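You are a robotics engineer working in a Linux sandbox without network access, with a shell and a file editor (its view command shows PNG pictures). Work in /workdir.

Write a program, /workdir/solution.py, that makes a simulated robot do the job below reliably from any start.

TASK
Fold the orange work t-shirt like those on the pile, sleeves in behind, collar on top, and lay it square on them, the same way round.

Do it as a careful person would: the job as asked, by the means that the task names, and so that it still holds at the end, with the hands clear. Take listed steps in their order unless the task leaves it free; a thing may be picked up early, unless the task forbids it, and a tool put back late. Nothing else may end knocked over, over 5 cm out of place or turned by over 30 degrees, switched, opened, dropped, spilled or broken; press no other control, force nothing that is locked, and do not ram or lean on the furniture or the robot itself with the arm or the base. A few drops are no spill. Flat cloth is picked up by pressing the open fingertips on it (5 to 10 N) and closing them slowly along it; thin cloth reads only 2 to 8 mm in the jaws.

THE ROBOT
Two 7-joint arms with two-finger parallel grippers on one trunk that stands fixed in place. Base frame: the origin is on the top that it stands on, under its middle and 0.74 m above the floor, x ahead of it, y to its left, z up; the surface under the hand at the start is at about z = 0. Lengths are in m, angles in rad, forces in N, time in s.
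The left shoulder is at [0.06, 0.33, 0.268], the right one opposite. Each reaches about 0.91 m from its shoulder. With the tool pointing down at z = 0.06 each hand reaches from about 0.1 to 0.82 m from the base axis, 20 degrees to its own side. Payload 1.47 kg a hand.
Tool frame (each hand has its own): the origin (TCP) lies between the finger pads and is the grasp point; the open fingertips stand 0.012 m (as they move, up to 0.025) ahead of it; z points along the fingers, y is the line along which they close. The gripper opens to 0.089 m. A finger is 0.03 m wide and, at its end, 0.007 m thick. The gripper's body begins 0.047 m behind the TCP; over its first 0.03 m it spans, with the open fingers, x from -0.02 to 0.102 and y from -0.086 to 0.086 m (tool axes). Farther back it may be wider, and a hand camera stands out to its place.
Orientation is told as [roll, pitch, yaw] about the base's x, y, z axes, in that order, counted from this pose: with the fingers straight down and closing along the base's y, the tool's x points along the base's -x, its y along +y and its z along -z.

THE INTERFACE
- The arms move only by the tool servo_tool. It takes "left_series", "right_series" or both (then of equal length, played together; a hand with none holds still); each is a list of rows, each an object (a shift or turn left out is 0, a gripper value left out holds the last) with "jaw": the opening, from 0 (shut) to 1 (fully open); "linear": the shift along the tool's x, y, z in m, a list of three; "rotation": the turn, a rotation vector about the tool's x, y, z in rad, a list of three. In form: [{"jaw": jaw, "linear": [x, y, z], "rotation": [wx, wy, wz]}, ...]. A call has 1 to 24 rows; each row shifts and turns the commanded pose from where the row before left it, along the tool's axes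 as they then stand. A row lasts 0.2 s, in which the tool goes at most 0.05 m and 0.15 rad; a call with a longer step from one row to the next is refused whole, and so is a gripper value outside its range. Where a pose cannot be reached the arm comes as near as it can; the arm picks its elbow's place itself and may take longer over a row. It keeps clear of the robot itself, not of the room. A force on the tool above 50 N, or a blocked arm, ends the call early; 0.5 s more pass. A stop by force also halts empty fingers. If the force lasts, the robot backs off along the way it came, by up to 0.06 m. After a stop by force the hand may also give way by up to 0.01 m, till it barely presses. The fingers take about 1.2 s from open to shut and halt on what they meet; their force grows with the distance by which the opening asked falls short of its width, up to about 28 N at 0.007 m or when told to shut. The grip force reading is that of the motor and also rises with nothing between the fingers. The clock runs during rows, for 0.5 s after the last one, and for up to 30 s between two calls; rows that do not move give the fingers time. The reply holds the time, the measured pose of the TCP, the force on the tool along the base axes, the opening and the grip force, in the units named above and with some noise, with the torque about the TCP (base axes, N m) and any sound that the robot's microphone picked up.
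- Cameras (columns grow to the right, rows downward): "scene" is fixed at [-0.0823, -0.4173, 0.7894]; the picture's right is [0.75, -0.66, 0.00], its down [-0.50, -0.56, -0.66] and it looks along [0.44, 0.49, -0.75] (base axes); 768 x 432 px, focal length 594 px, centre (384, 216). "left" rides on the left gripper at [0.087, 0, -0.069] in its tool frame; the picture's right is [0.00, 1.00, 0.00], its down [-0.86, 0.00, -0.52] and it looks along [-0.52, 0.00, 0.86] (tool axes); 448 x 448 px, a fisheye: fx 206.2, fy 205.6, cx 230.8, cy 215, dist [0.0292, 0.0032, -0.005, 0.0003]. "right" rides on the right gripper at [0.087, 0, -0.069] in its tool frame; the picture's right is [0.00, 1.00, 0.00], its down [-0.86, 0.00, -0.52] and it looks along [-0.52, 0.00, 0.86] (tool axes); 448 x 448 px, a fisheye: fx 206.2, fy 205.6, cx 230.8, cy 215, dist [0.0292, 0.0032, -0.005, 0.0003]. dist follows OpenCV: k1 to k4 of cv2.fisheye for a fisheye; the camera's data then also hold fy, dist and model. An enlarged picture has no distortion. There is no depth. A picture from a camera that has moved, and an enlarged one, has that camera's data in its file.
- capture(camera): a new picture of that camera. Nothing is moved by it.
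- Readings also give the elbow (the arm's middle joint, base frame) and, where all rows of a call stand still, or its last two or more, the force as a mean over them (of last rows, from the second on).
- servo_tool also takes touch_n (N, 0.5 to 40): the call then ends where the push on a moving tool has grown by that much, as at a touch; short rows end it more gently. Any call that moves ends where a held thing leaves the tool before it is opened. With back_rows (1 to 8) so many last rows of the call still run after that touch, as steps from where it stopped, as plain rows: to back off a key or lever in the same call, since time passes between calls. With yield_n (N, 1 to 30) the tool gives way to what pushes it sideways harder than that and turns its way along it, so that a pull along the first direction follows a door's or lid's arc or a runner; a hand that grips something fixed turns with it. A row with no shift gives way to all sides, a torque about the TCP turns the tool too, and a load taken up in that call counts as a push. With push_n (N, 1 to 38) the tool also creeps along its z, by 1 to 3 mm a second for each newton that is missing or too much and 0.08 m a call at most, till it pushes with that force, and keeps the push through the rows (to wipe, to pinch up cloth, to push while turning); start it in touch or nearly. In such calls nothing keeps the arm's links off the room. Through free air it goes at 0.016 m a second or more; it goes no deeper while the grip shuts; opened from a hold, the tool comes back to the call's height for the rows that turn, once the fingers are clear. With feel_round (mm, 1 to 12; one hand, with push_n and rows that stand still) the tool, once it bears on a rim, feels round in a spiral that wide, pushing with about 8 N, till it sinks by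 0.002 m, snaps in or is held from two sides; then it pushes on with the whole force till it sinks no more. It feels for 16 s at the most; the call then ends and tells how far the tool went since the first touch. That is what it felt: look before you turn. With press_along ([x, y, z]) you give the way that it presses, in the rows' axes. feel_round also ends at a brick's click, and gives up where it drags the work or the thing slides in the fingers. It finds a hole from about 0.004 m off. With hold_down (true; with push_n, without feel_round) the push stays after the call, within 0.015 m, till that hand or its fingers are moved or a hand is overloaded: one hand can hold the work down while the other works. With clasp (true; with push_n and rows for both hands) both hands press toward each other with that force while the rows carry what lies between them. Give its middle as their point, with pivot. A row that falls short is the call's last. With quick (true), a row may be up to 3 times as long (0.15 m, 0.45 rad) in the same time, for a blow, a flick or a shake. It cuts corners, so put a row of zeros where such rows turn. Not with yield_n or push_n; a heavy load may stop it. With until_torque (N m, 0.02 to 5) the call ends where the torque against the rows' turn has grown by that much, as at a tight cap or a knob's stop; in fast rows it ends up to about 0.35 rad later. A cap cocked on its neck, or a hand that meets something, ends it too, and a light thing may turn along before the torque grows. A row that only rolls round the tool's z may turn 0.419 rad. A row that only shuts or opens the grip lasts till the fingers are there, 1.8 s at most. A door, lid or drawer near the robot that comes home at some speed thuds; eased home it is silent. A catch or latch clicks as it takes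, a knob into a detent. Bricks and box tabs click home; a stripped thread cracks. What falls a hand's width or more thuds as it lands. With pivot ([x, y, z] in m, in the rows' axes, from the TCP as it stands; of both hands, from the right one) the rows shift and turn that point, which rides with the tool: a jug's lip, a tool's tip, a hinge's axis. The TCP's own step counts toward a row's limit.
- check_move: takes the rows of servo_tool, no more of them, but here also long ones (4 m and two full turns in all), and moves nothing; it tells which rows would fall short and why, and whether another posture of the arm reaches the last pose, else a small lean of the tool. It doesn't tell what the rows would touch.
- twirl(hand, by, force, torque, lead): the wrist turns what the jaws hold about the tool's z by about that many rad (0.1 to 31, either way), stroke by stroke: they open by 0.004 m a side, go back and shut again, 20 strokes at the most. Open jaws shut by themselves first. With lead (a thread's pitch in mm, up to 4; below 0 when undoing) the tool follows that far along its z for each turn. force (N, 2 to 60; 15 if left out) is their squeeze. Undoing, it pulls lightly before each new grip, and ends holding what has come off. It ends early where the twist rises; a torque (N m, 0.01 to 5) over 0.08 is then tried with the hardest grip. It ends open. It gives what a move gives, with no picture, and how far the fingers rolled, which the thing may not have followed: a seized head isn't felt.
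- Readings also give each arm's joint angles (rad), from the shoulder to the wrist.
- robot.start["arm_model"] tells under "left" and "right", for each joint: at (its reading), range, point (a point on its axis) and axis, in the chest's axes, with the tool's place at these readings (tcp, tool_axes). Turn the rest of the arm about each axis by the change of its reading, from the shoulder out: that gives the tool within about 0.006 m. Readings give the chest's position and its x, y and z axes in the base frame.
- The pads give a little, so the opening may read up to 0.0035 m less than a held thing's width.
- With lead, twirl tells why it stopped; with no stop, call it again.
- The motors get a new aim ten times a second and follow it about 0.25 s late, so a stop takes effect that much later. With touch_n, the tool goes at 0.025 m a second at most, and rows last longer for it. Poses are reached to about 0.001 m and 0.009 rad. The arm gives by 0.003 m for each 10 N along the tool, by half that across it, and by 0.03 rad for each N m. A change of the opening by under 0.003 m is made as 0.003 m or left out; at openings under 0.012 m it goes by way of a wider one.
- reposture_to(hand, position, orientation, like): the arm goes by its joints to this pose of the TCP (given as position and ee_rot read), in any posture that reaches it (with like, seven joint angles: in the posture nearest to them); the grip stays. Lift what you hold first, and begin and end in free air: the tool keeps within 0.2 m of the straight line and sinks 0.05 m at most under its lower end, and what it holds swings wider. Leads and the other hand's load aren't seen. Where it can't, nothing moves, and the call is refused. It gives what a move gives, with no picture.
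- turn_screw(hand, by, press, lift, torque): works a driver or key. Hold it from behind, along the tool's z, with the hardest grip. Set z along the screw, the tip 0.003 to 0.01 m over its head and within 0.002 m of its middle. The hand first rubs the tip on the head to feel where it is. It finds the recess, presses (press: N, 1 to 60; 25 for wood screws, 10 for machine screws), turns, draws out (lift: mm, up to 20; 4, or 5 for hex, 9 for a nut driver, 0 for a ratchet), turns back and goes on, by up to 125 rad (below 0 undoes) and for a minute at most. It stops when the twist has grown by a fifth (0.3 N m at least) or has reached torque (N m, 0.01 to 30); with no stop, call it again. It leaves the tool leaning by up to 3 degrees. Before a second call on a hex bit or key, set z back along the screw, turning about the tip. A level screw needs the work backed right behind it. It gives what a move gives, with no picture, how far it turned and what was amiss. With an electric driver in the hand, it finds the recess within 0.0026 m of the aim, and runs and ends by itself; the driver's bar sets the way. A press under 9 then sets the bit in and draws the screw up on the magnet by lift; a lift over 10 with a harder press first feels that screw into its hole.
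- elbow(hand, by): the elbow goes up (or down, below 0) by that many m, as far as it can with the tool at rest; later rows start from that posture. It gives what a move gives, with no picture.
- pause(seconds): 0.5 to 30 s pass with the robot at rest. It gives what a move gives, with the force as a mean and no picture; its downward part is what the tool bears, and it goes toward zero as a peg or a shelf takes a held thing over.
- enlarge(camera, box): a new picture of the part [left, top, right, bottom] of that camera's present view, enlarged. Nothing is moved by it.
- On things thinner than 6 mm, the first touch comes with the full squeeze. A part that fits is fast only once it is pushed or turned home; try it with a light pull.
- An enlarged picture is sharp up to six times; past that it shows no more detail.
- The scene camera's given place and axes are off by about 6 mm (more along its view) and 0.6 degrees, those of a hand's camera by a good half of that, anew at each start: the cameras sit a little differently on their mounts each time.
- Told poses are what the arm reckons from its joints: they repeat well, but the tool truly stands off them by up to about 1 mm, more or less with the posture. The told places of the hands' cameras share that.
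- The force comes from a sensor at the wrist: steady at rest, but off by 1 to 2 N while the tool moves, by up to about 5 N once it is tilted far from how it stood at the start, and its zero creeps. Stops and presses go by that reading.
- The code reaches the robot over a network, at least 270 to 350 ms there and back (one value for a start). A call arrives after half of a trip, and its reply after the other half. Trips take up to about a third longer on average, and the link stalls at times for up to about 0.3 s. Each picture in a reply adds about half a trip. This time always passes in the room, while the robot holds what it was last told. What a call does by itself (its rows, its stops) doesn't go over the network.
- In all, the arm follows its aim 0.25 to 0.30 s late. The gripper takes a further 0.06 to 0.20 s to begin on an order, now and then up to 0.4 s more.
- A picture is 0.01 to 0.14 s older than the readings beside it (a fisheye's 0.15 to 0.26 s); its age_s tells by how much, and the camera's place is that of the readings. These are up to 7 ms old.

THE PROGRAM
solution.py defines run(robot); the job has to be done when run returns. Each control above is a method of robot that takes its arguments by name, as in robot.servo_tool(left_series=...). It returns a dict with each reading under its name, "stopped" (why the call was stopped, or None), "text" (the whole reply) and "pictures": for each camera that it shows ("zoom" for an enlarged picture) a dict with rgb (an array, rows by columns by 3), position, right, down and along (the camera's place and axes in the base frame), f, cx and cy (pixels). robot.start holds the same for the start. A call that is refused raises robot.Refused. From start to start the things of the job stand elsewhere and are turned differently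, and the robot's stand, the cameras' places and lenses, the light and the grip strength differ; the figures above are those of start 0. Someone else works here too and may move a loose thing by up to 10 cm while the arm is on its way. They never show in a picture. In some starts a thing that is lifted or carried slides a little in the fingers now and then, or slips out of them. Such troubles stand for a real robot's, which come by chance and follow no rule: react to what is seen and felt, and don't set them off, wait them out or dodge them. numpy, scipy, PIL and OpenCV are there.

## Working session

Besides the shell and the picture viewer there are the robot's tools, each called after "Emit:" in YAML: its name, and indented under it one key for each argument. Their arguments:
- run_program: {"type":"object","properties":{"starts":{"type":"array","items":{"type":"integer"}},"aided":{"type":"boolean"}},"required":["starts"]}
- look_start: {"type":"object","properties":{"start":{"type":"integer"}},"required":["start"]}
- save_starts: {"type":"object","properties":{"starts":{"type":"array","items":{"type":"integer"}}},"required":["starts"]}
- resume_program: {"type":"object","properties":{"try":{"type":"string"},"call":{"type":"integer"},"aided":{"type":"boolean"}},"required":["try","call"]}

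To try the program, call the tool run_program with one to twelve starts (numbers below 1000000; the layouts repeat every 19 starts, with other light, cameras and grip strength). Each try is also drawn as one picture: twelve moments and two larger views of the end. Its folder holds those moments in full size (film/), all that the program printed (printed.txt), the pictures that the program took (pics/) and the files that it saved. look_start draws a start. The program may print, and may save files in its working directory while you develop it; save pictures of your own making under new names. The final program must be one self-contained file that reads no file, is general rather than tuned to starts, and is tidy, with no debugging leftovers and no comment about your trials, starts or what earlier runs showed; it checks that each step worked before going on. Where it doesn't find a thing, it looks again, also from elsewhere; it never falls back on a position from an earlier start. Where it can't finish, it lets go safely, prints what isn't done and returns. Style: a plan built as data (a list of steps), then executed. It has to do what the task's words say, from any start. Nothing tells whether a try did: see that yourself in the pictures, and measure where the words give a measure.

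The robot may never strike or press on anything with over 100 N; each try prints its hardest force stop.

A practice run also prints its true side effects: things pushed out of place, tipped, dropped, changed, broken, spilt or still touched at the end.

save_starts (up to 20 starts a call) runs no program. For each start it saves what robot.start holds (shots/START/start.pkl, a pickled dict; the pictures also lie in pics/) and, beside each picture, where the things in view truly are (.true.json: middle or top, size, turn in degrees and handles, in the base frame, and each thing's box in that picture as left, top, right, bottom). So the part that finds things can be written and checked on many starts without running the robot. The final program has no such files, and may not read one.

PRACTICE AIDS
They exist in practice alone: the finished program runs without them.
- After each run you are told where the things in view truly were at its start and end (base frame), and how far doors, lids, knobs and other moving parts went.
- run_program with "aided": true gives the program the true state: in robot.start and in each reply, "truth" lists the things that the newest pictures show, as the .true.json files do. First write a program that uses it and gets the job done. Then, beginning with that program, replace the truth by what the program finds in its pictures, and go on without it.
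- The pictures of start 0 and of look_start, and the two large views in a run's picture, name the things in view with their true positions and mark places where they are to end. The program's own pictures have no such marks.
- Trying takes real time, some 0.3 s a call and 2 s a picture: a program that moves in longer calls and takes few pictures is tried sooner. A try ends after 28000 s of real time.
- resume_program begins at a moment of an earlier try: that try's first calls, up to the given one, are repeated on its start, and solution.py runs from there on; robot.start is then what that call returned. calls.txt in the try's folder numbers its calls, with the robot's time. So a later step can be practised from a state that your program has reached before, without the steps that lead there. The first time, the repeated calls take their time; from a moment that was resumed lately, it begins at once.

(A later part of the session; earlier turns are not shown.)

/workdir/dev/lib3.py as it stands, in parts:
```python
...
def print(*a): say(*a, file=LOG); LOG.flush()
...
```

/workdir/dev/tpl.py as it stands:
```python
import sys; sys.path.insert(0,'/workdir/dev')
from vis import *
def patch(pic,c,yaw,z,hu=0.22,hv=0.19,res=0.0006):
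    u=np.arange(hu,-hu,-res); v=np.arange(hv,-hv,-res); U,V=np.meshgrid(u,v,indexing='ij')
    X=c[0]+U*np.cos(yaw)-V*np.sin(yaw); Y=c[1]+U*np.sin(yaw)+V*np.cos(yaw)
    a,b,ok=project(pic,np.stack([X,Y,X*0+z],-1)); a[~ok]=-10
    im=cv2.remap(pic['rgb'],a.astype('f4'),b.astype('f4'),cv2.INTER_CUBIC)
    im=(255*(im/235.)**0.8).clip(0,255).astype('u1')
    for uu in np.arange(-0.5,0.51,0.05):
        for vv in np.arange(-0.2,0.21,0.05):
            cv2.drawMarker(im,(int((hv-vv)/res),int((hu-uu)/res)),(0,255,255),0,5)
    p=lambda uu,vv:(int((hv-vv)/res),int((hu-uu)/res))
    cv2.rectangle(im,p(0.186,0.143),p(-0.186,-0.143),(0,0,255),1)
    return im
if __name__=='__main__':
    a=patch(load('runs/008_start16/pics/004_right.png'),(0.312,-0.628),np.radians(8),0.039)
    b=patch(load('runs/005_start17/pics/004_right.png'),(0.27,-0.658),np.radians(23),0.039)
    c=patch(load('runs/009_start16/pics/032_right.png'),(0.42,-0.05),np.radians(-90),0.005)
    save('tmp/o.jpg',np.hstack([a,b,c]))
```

View /workdir/tmp/o1.jpg

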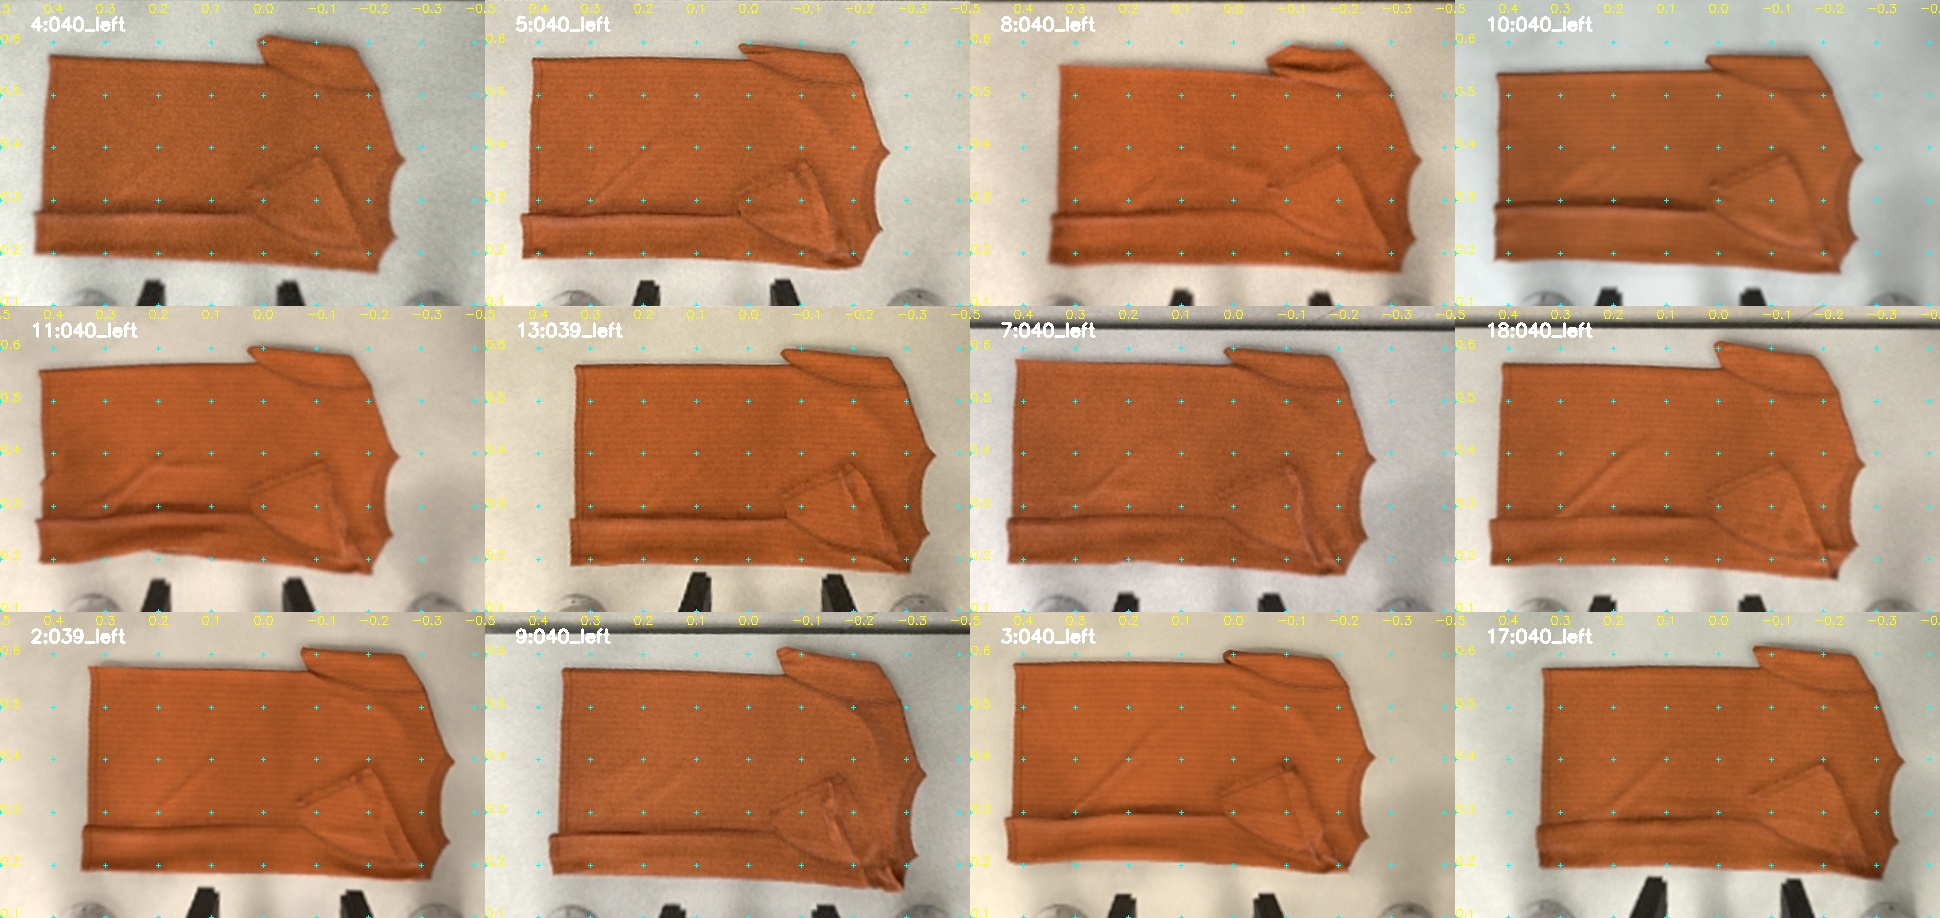

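View /workdir/tmp/o2.jpg

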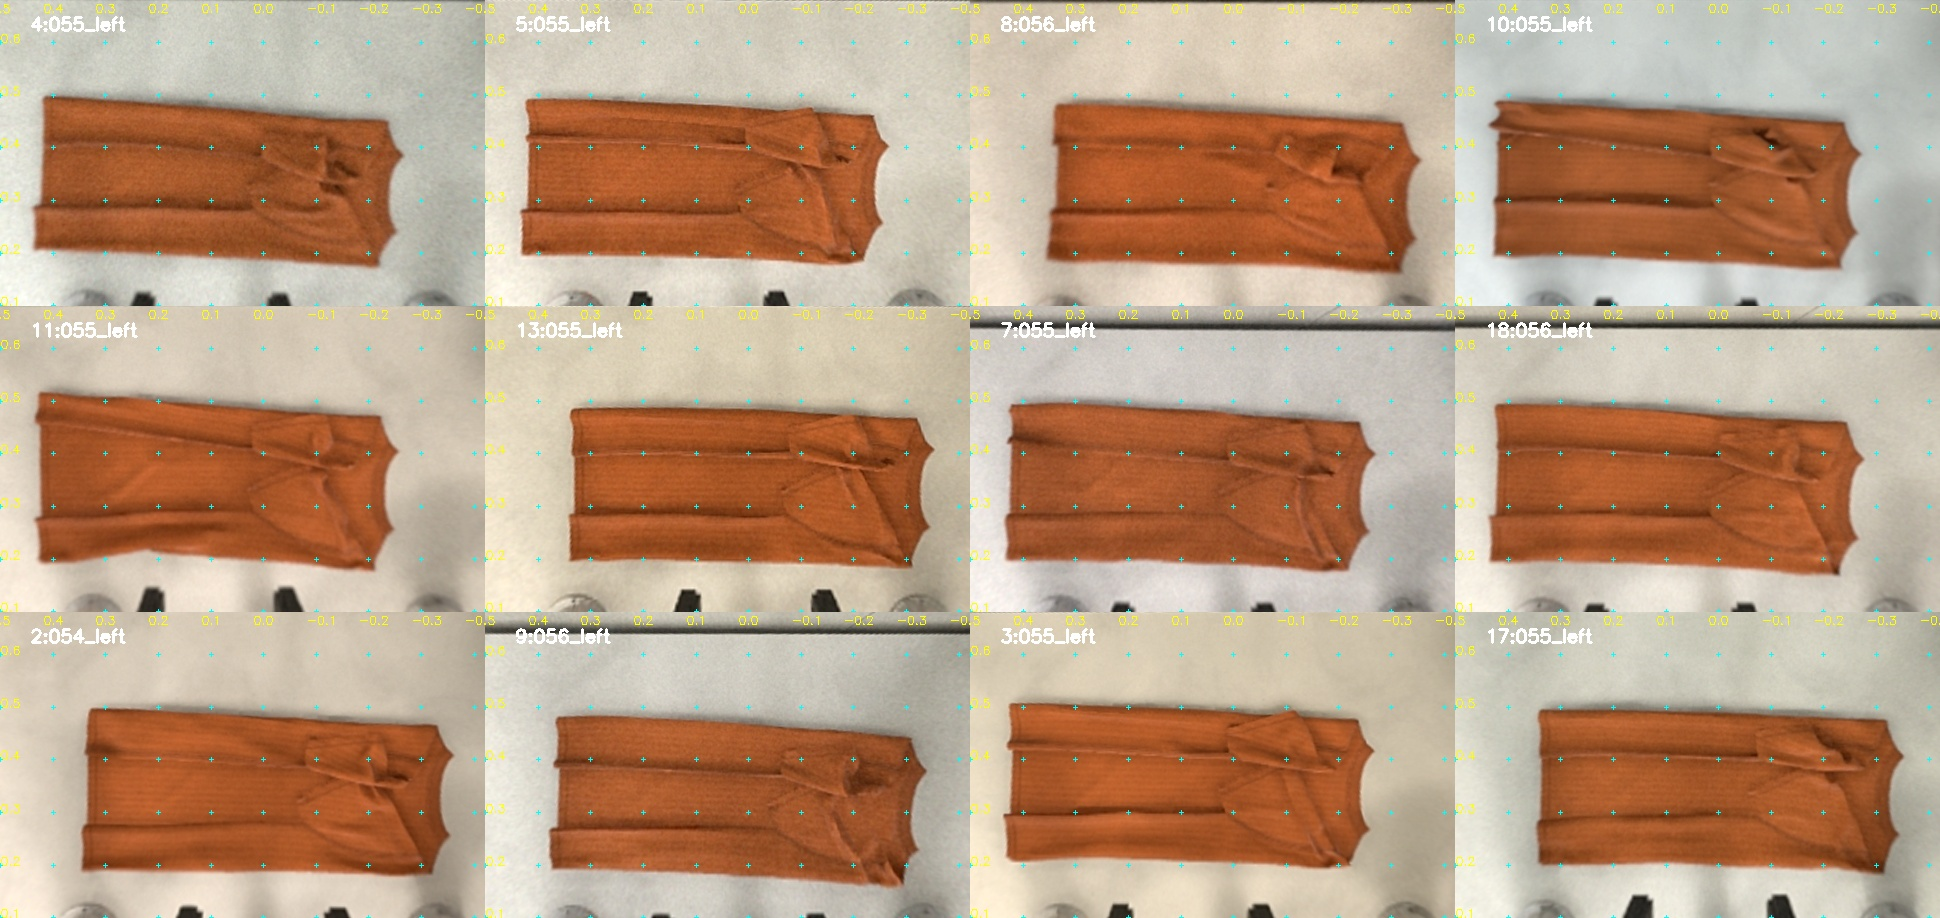

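View /workdir/tmp/o3.jpg

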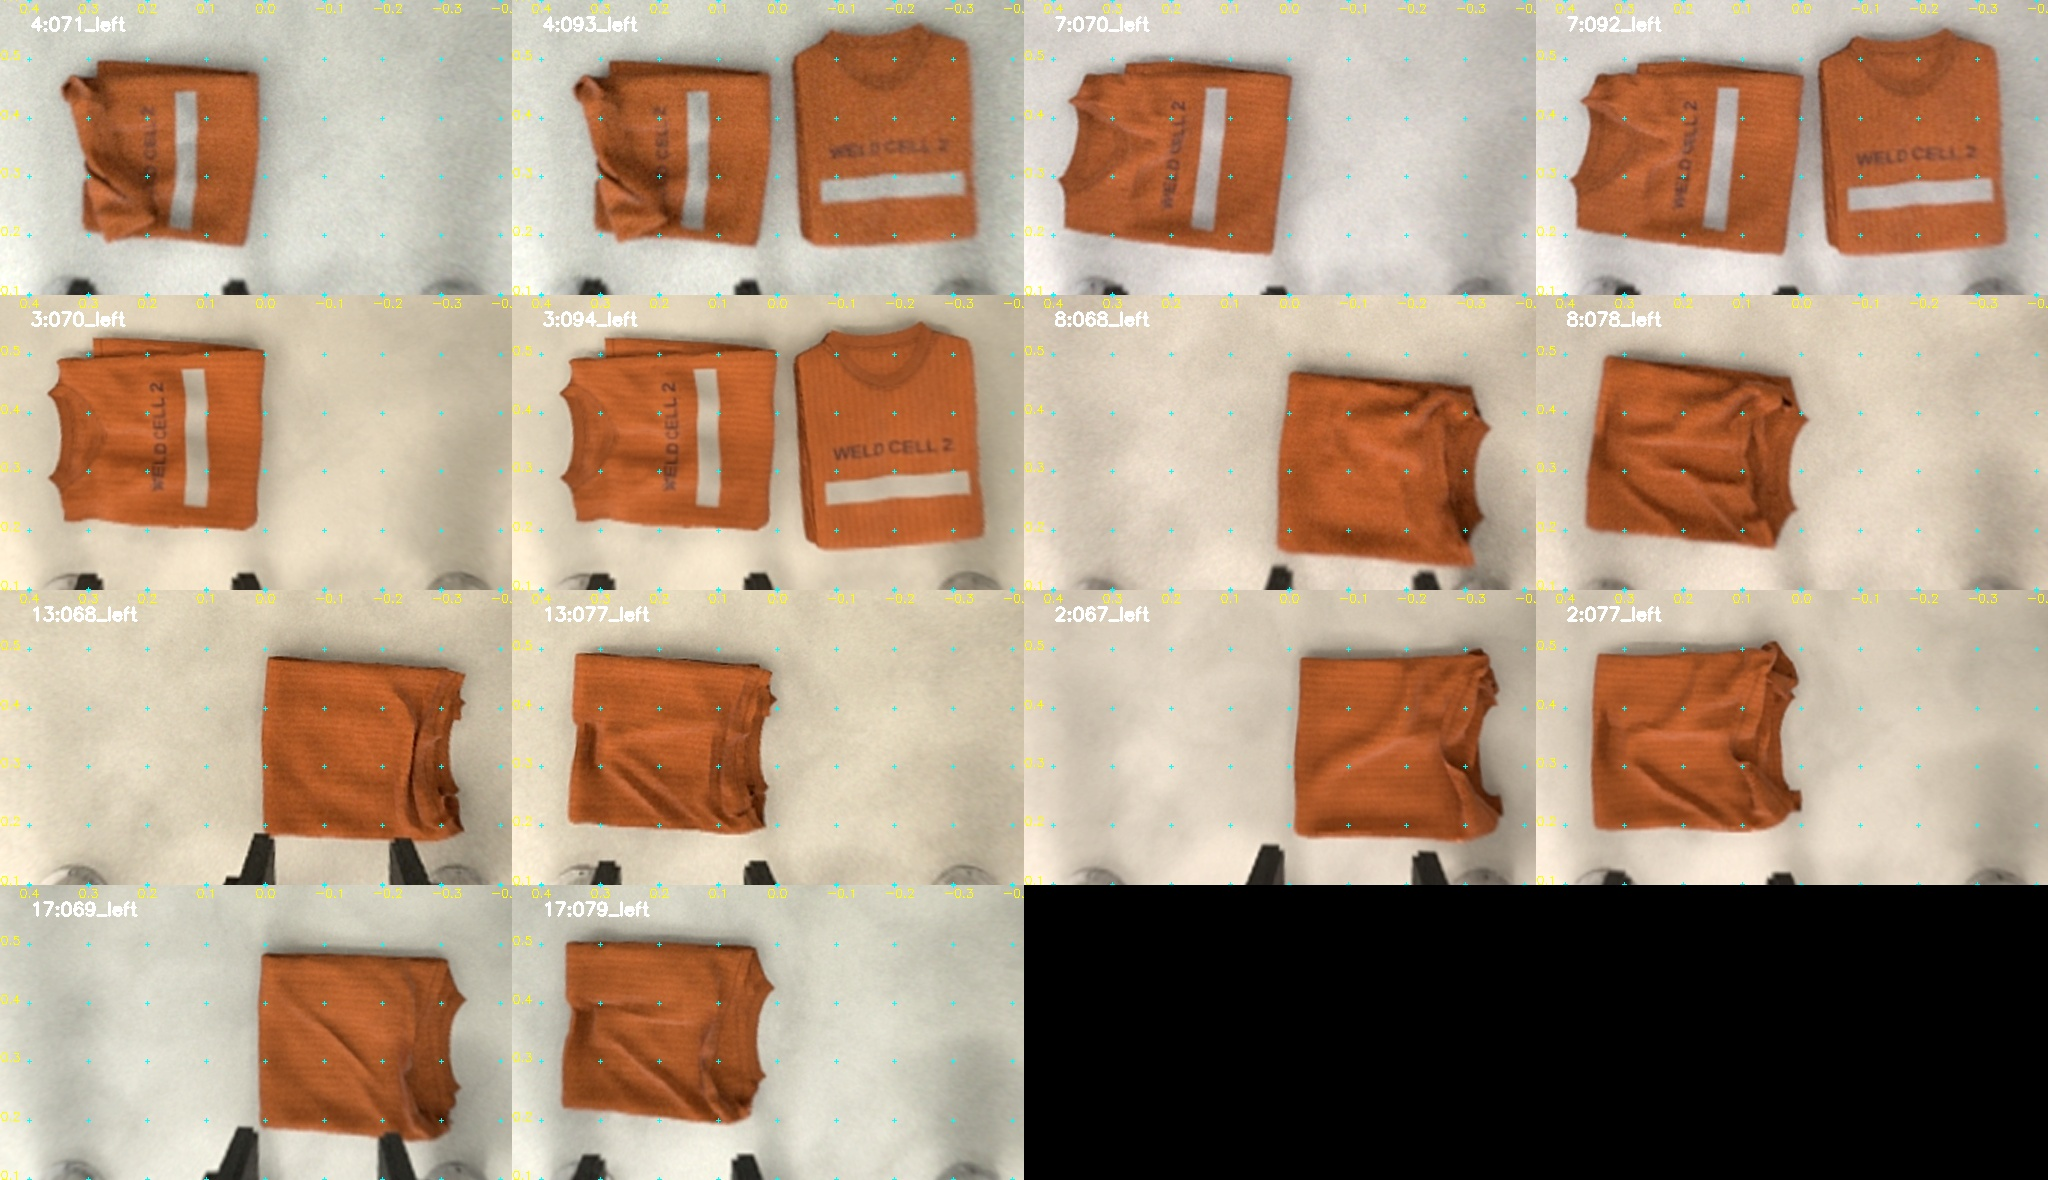

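View /workdir/tmp/o.jpg

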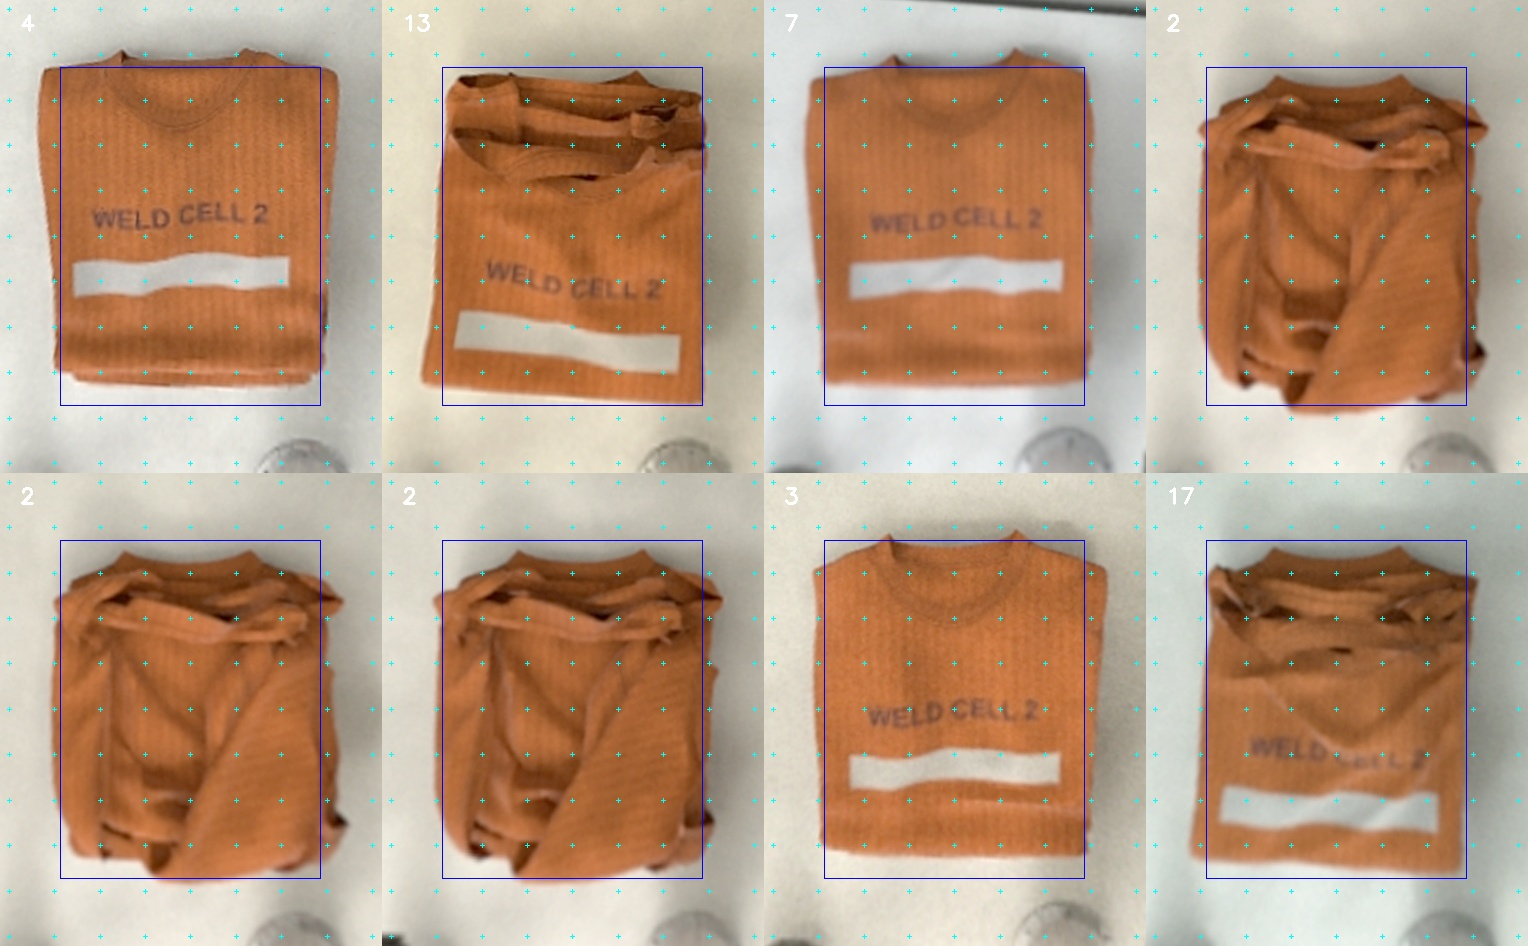

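```bash
cd /workdir && python3 dev/sel.py raw 024 4 scene _peek.*fold_onto 0,1 4 7 3 && python3 -c "
import cv2; im=cv2.imread('tmp/o.jpg'); print(im.shape)"; python3 dev/sel.py raw 024 2 scene _peek.*fold_onto 0,1 4 7 3; cp tmp/o.jpg tmp/o1.jpg; python3 dev/sel.py raw 024 4 left,right '_peek.*(fold_onto|side_views)' 2,3,4,5,6,7 4 3; cp tmp/o.jpg tmp/o2.jpg; for s in 5 10 11 18 9 8; do echo "#### $s"; grep -v "^PIC" runs/024_start$s/log.txt | tail -7 | cut -c1-250; done
```

```text
(864, 3072, 3)
#### 5
PINCH {'left': ([0.442, -0.217], 'fix 0.000', [0.297, 0.258]), 'right': ([0.202, -0.196], 'fix 0.000', [0.284, 0.018])}
== fold_collar:627/fold_in_half:663 t=125.3 real 1499 
    l [0.4367, -0.3334, 0.0536] F [-6.3, 1.4, 0.1] M [0.04, 0.19, -0.07] w 0.006 15.0 q [0.83, 1.12, 0.44, 0.97, -0.49, 0.85, -0.36]
    r [0.1989, -0.3101, 0.0552] F [7.2, -0.6, -1.1] M [-0.07, -0.04, -0.02] w 0.0072 13.1 q [0.91, -0.83, -1.0, 3.03, -0.7, 1.19, -0.86]
== fold_collar:628/fold_in_half:663 t=130.5 real 1638 STOPPED stopped in row 22 (left hand): the arm was blocked (arm near the other arm); the commanded pose is now the measured one
    l [0.4615, 0.2441, 0.0853] F [-2.7, 0.0, -0.1] M [0.02, 0.09, -0.02] w 0.0056 14.0 q [-0.17, 0.05, 0.38, 2.44, -0.02, 0.66, -1.39]
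    r [0.2194, 0.2595, 0.084] F [3.3, -0.2, -1.4] M [-0.05, 0.0, 0.0] w 0.0067 13.4 q [1.58, 0.66, -0.34, 1.57, 0.24, 0.97, -0.36]
#### 10
== press_and_shut:452/pinch:436 t=116.7 real 1429 
    l [0.4137, -0.2328, 0.0282] F [-1.4, 1.0, 7.4] M [0.23, -0.07, 0.04] w 0.0403 0.9 q [0.69, 0.97, 0.49, 1.26, -0.48, 1.02, 1.21]
    r [0.209, -0.2191, 0.0286] F [-2.7, 2.5, 11.7] M [0.23, -0.04, 0.09] w 0.0413 2.3 q [0.83, -0.48, -0.4, 3.14, -0.17, 0.59, 0.68]
== press_and_shut:458/pinch:436 t=124.8 real 1559 STOPPED stopped in row 8 (right hand): the held thing left the tool; the commanded pose is now the measured one
    l [0.4127, -0.2316, 0.0522] F [-0.3, 0.2, -0.3] M [0.03, -0.02, 0.01] w 0.002 4.7 q [0.67, 0.94, 0.53, 1.26, -0.48, 1.06, 1.21]
    r [0.2067, -0.2211, 0.0554] F [0.1, 0.2, 0.0] M [-0.02, 0.01, 0.01] w 0.0 0.1 q [0.82, -0.66, -0.38, 3.12, -0.22, 0.78, 0.73]
PINCH {'left': ([0.412, -0.232], 'fix 0.000', [0.313, 0.238]), 'right': ([0.207, -0.22], 'fix 0.000', [0.311, 0.032])}
#### 11
== fold_collar:627/fold_in_half:663 t=120.0 real 1576 
    l [0.4523, -0.3217, 0.0547] F [-4.7, 1.0, -0.4] M [-0.08, 0.08, -0.01] w 0.0059 14.9 q [0.76, 1.14, 0.54, 0.96, -0.6, 0.89, -0.35]
    r [0.1935, -0.3068, 0.054] F [4.1, 0.2, 0.0] M [0.0, -0.17, 0.02] w 0.0049 24.9 q [0.93, -0.84, -0.99, 3.04, -0.69, 1.19, -0.83]
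== fold_collar:628/fold_in_half:663 t=125.7 real 1689 STOPPED stopped in row 21 (left hand): the arm was blocked (arm near the other arm); the commanded pose is now the measured one
    l [0.4757, 0.2345, 0.095] F [-2.0, -0.7, -0.2] M [0.04, 0.01, -0.02] w 0.0059 14.5 q [0.06, 0.09, 0.0, 2.38, 0.63, 0.77, -2.03]
    r [0.2156, 0.2472, 0.0906] F [2.0, -0.4, -1.3] M [-0.02, 0.01, 0.03] w 0.0049 25.1 q [1.49, 1.05, -0.34, 0.85, 0.18, 1.69, -0.29]
NOTE right hand out of reach, approached as far as the arm can: row 21 (row 21: the arm is stretched; short by 0.028 m and 0.052 rad)
#### 18
== fold_collar:627/fold_in_half:663 t=121.2 real 1533 
    l [0.4358, -0.3409, 0.0538] F [-4.3, 1.3, 0.5] M [0.01, 0.14, -0.01] w 0.0044 23.6 q [0.77, 1.18, 0.59, 0.94, -0.67, 0.88, -0.3]
    r [0.1882, -0.3214, 0.0551] F [3.7, -0.1, -0.1] M [-0.03, -0.19, -0.02] w 0.0064 12.7 q [0.88, -0.89, -1.07, 3.02, -0.73, 1.26, -0.89]
== fold_collar:628/fold_in_half:663 t=127.0 real 1668 
    l [0.4647, 0.2882, 0.0579] F [-1.5, -0.7, 1.0] M [0.05, 0.03, 0.02] w 0.0039 23.9 q [0.08, 0.13, -0.08, 2.44, 0.53, 0.65, -2.05]
    r [0.2167, 0.298, 0.0643] F [1.7, -0.5, -0.1] M [-0.01, -0.03, 0.02] w 0.006 11.7 q [1.42, 1.3, -0.33, 0.44, 0.25, 1.72, -0.24]
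NOTE right hand out of reach, approached as far as the arm can: row 21 (row 21: the arm is stretched; short by 0.009 m and 0.0 rad)
#### 9
    r [0.1788, -0.328, 0.0547] F [1.1, 0.5, -0.1] M [-0.04, -0.07, 0.01] w 0.0036 28.0 q [0.46, -0.62, -0.57, 3.07, -0.35, 1.1, 0.34]
== fold_collar:628/fold_in_half:663 t=129.5 real 1738 
    l [0.4454, 0.0196, 0.2009] F [-0.2, 0.1, -0.8] M [-0.05, 0.0, -0.01] w 0.0036 28.5 q [-0.04, 0.14, 0.76, 1.99, -0.11, 1.04, 0.71]
    r [0.1986, 0.0394, 0.1988] F [0.0, -0.1, -0.6] M [-0.03, -0.01, 0.01] w 0.0036 28.5 q [1.02, -0.22, 0.18, 2.35, 0.04, 1.0, 1.23]
== fold_collar:628/fold_in_half:663 t=132.8 real 1795 STOPPED stopped in row 11 (left hand): the arm was blocked (arm near the other arm); the commanded pose is now the measured one
    l [0.4582, 0.2651, 0.0769] F [0.1, 0.5, -0.5] M [-0.1, 0.04, -0.01] w 0.0036 28.2 q [-0.31, 0.05, 0.47, 2.48, -0.04, 0.62, 0.14]
    r [0.211, 0.2825, 0.0723] F [0.2, -0.6, -2.3] M [0.03, 0.04, 0.01] w 0.0036 27.7 q [1.2, 0.73, 0.17, 1.45, -0.14, 0.98, 1.46]
#### 8
== press_and_shut:458/pinch:436 t=219.7 real 2710 
    l [0.2024, 0.068, 0.0487] F [0.2, 0.1, 0.0] M [0.02, -0.01, -0.01] w 0.0084 27.1 q [0.14, -0.32, 1.04, 2.83, 0.54, 0.54, 0.59]
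PINCH {'left': ([0.203, 0.064], 'fix 0.000', [0.128, 0.026]), 'right': ([0.439, 0.04], 'fix 0.000', [0.129, 0.263])}
== fold_onto_pile:705/<module>:74 t=222.9 real 2814 
    l [0.2127, 0.1617, 0.2675] F [1.2, 0.1, -1.0] M [-0.03, 0.05, -0.01] w 0.0084 26.5 q [0.26, -0.93, 0.38, 2.58, 0.3, 1.52, 0.36]
    r [0.4519, 0.1178, 0.2332] F [-0.6, 0.2, -0.5] M [-0.06, 0.08, 0.0] w 0.0067 21.3 q [3.06, -1.03, -1.56, 1.49, -1.07, 1.55, 1.52]
NOTE right hand out of reach, approached as far as the arm can: row 7 (row 7: joint 1 at its end (1 is at the shoulder); short by 0.035 m and 0.017 rad)
```

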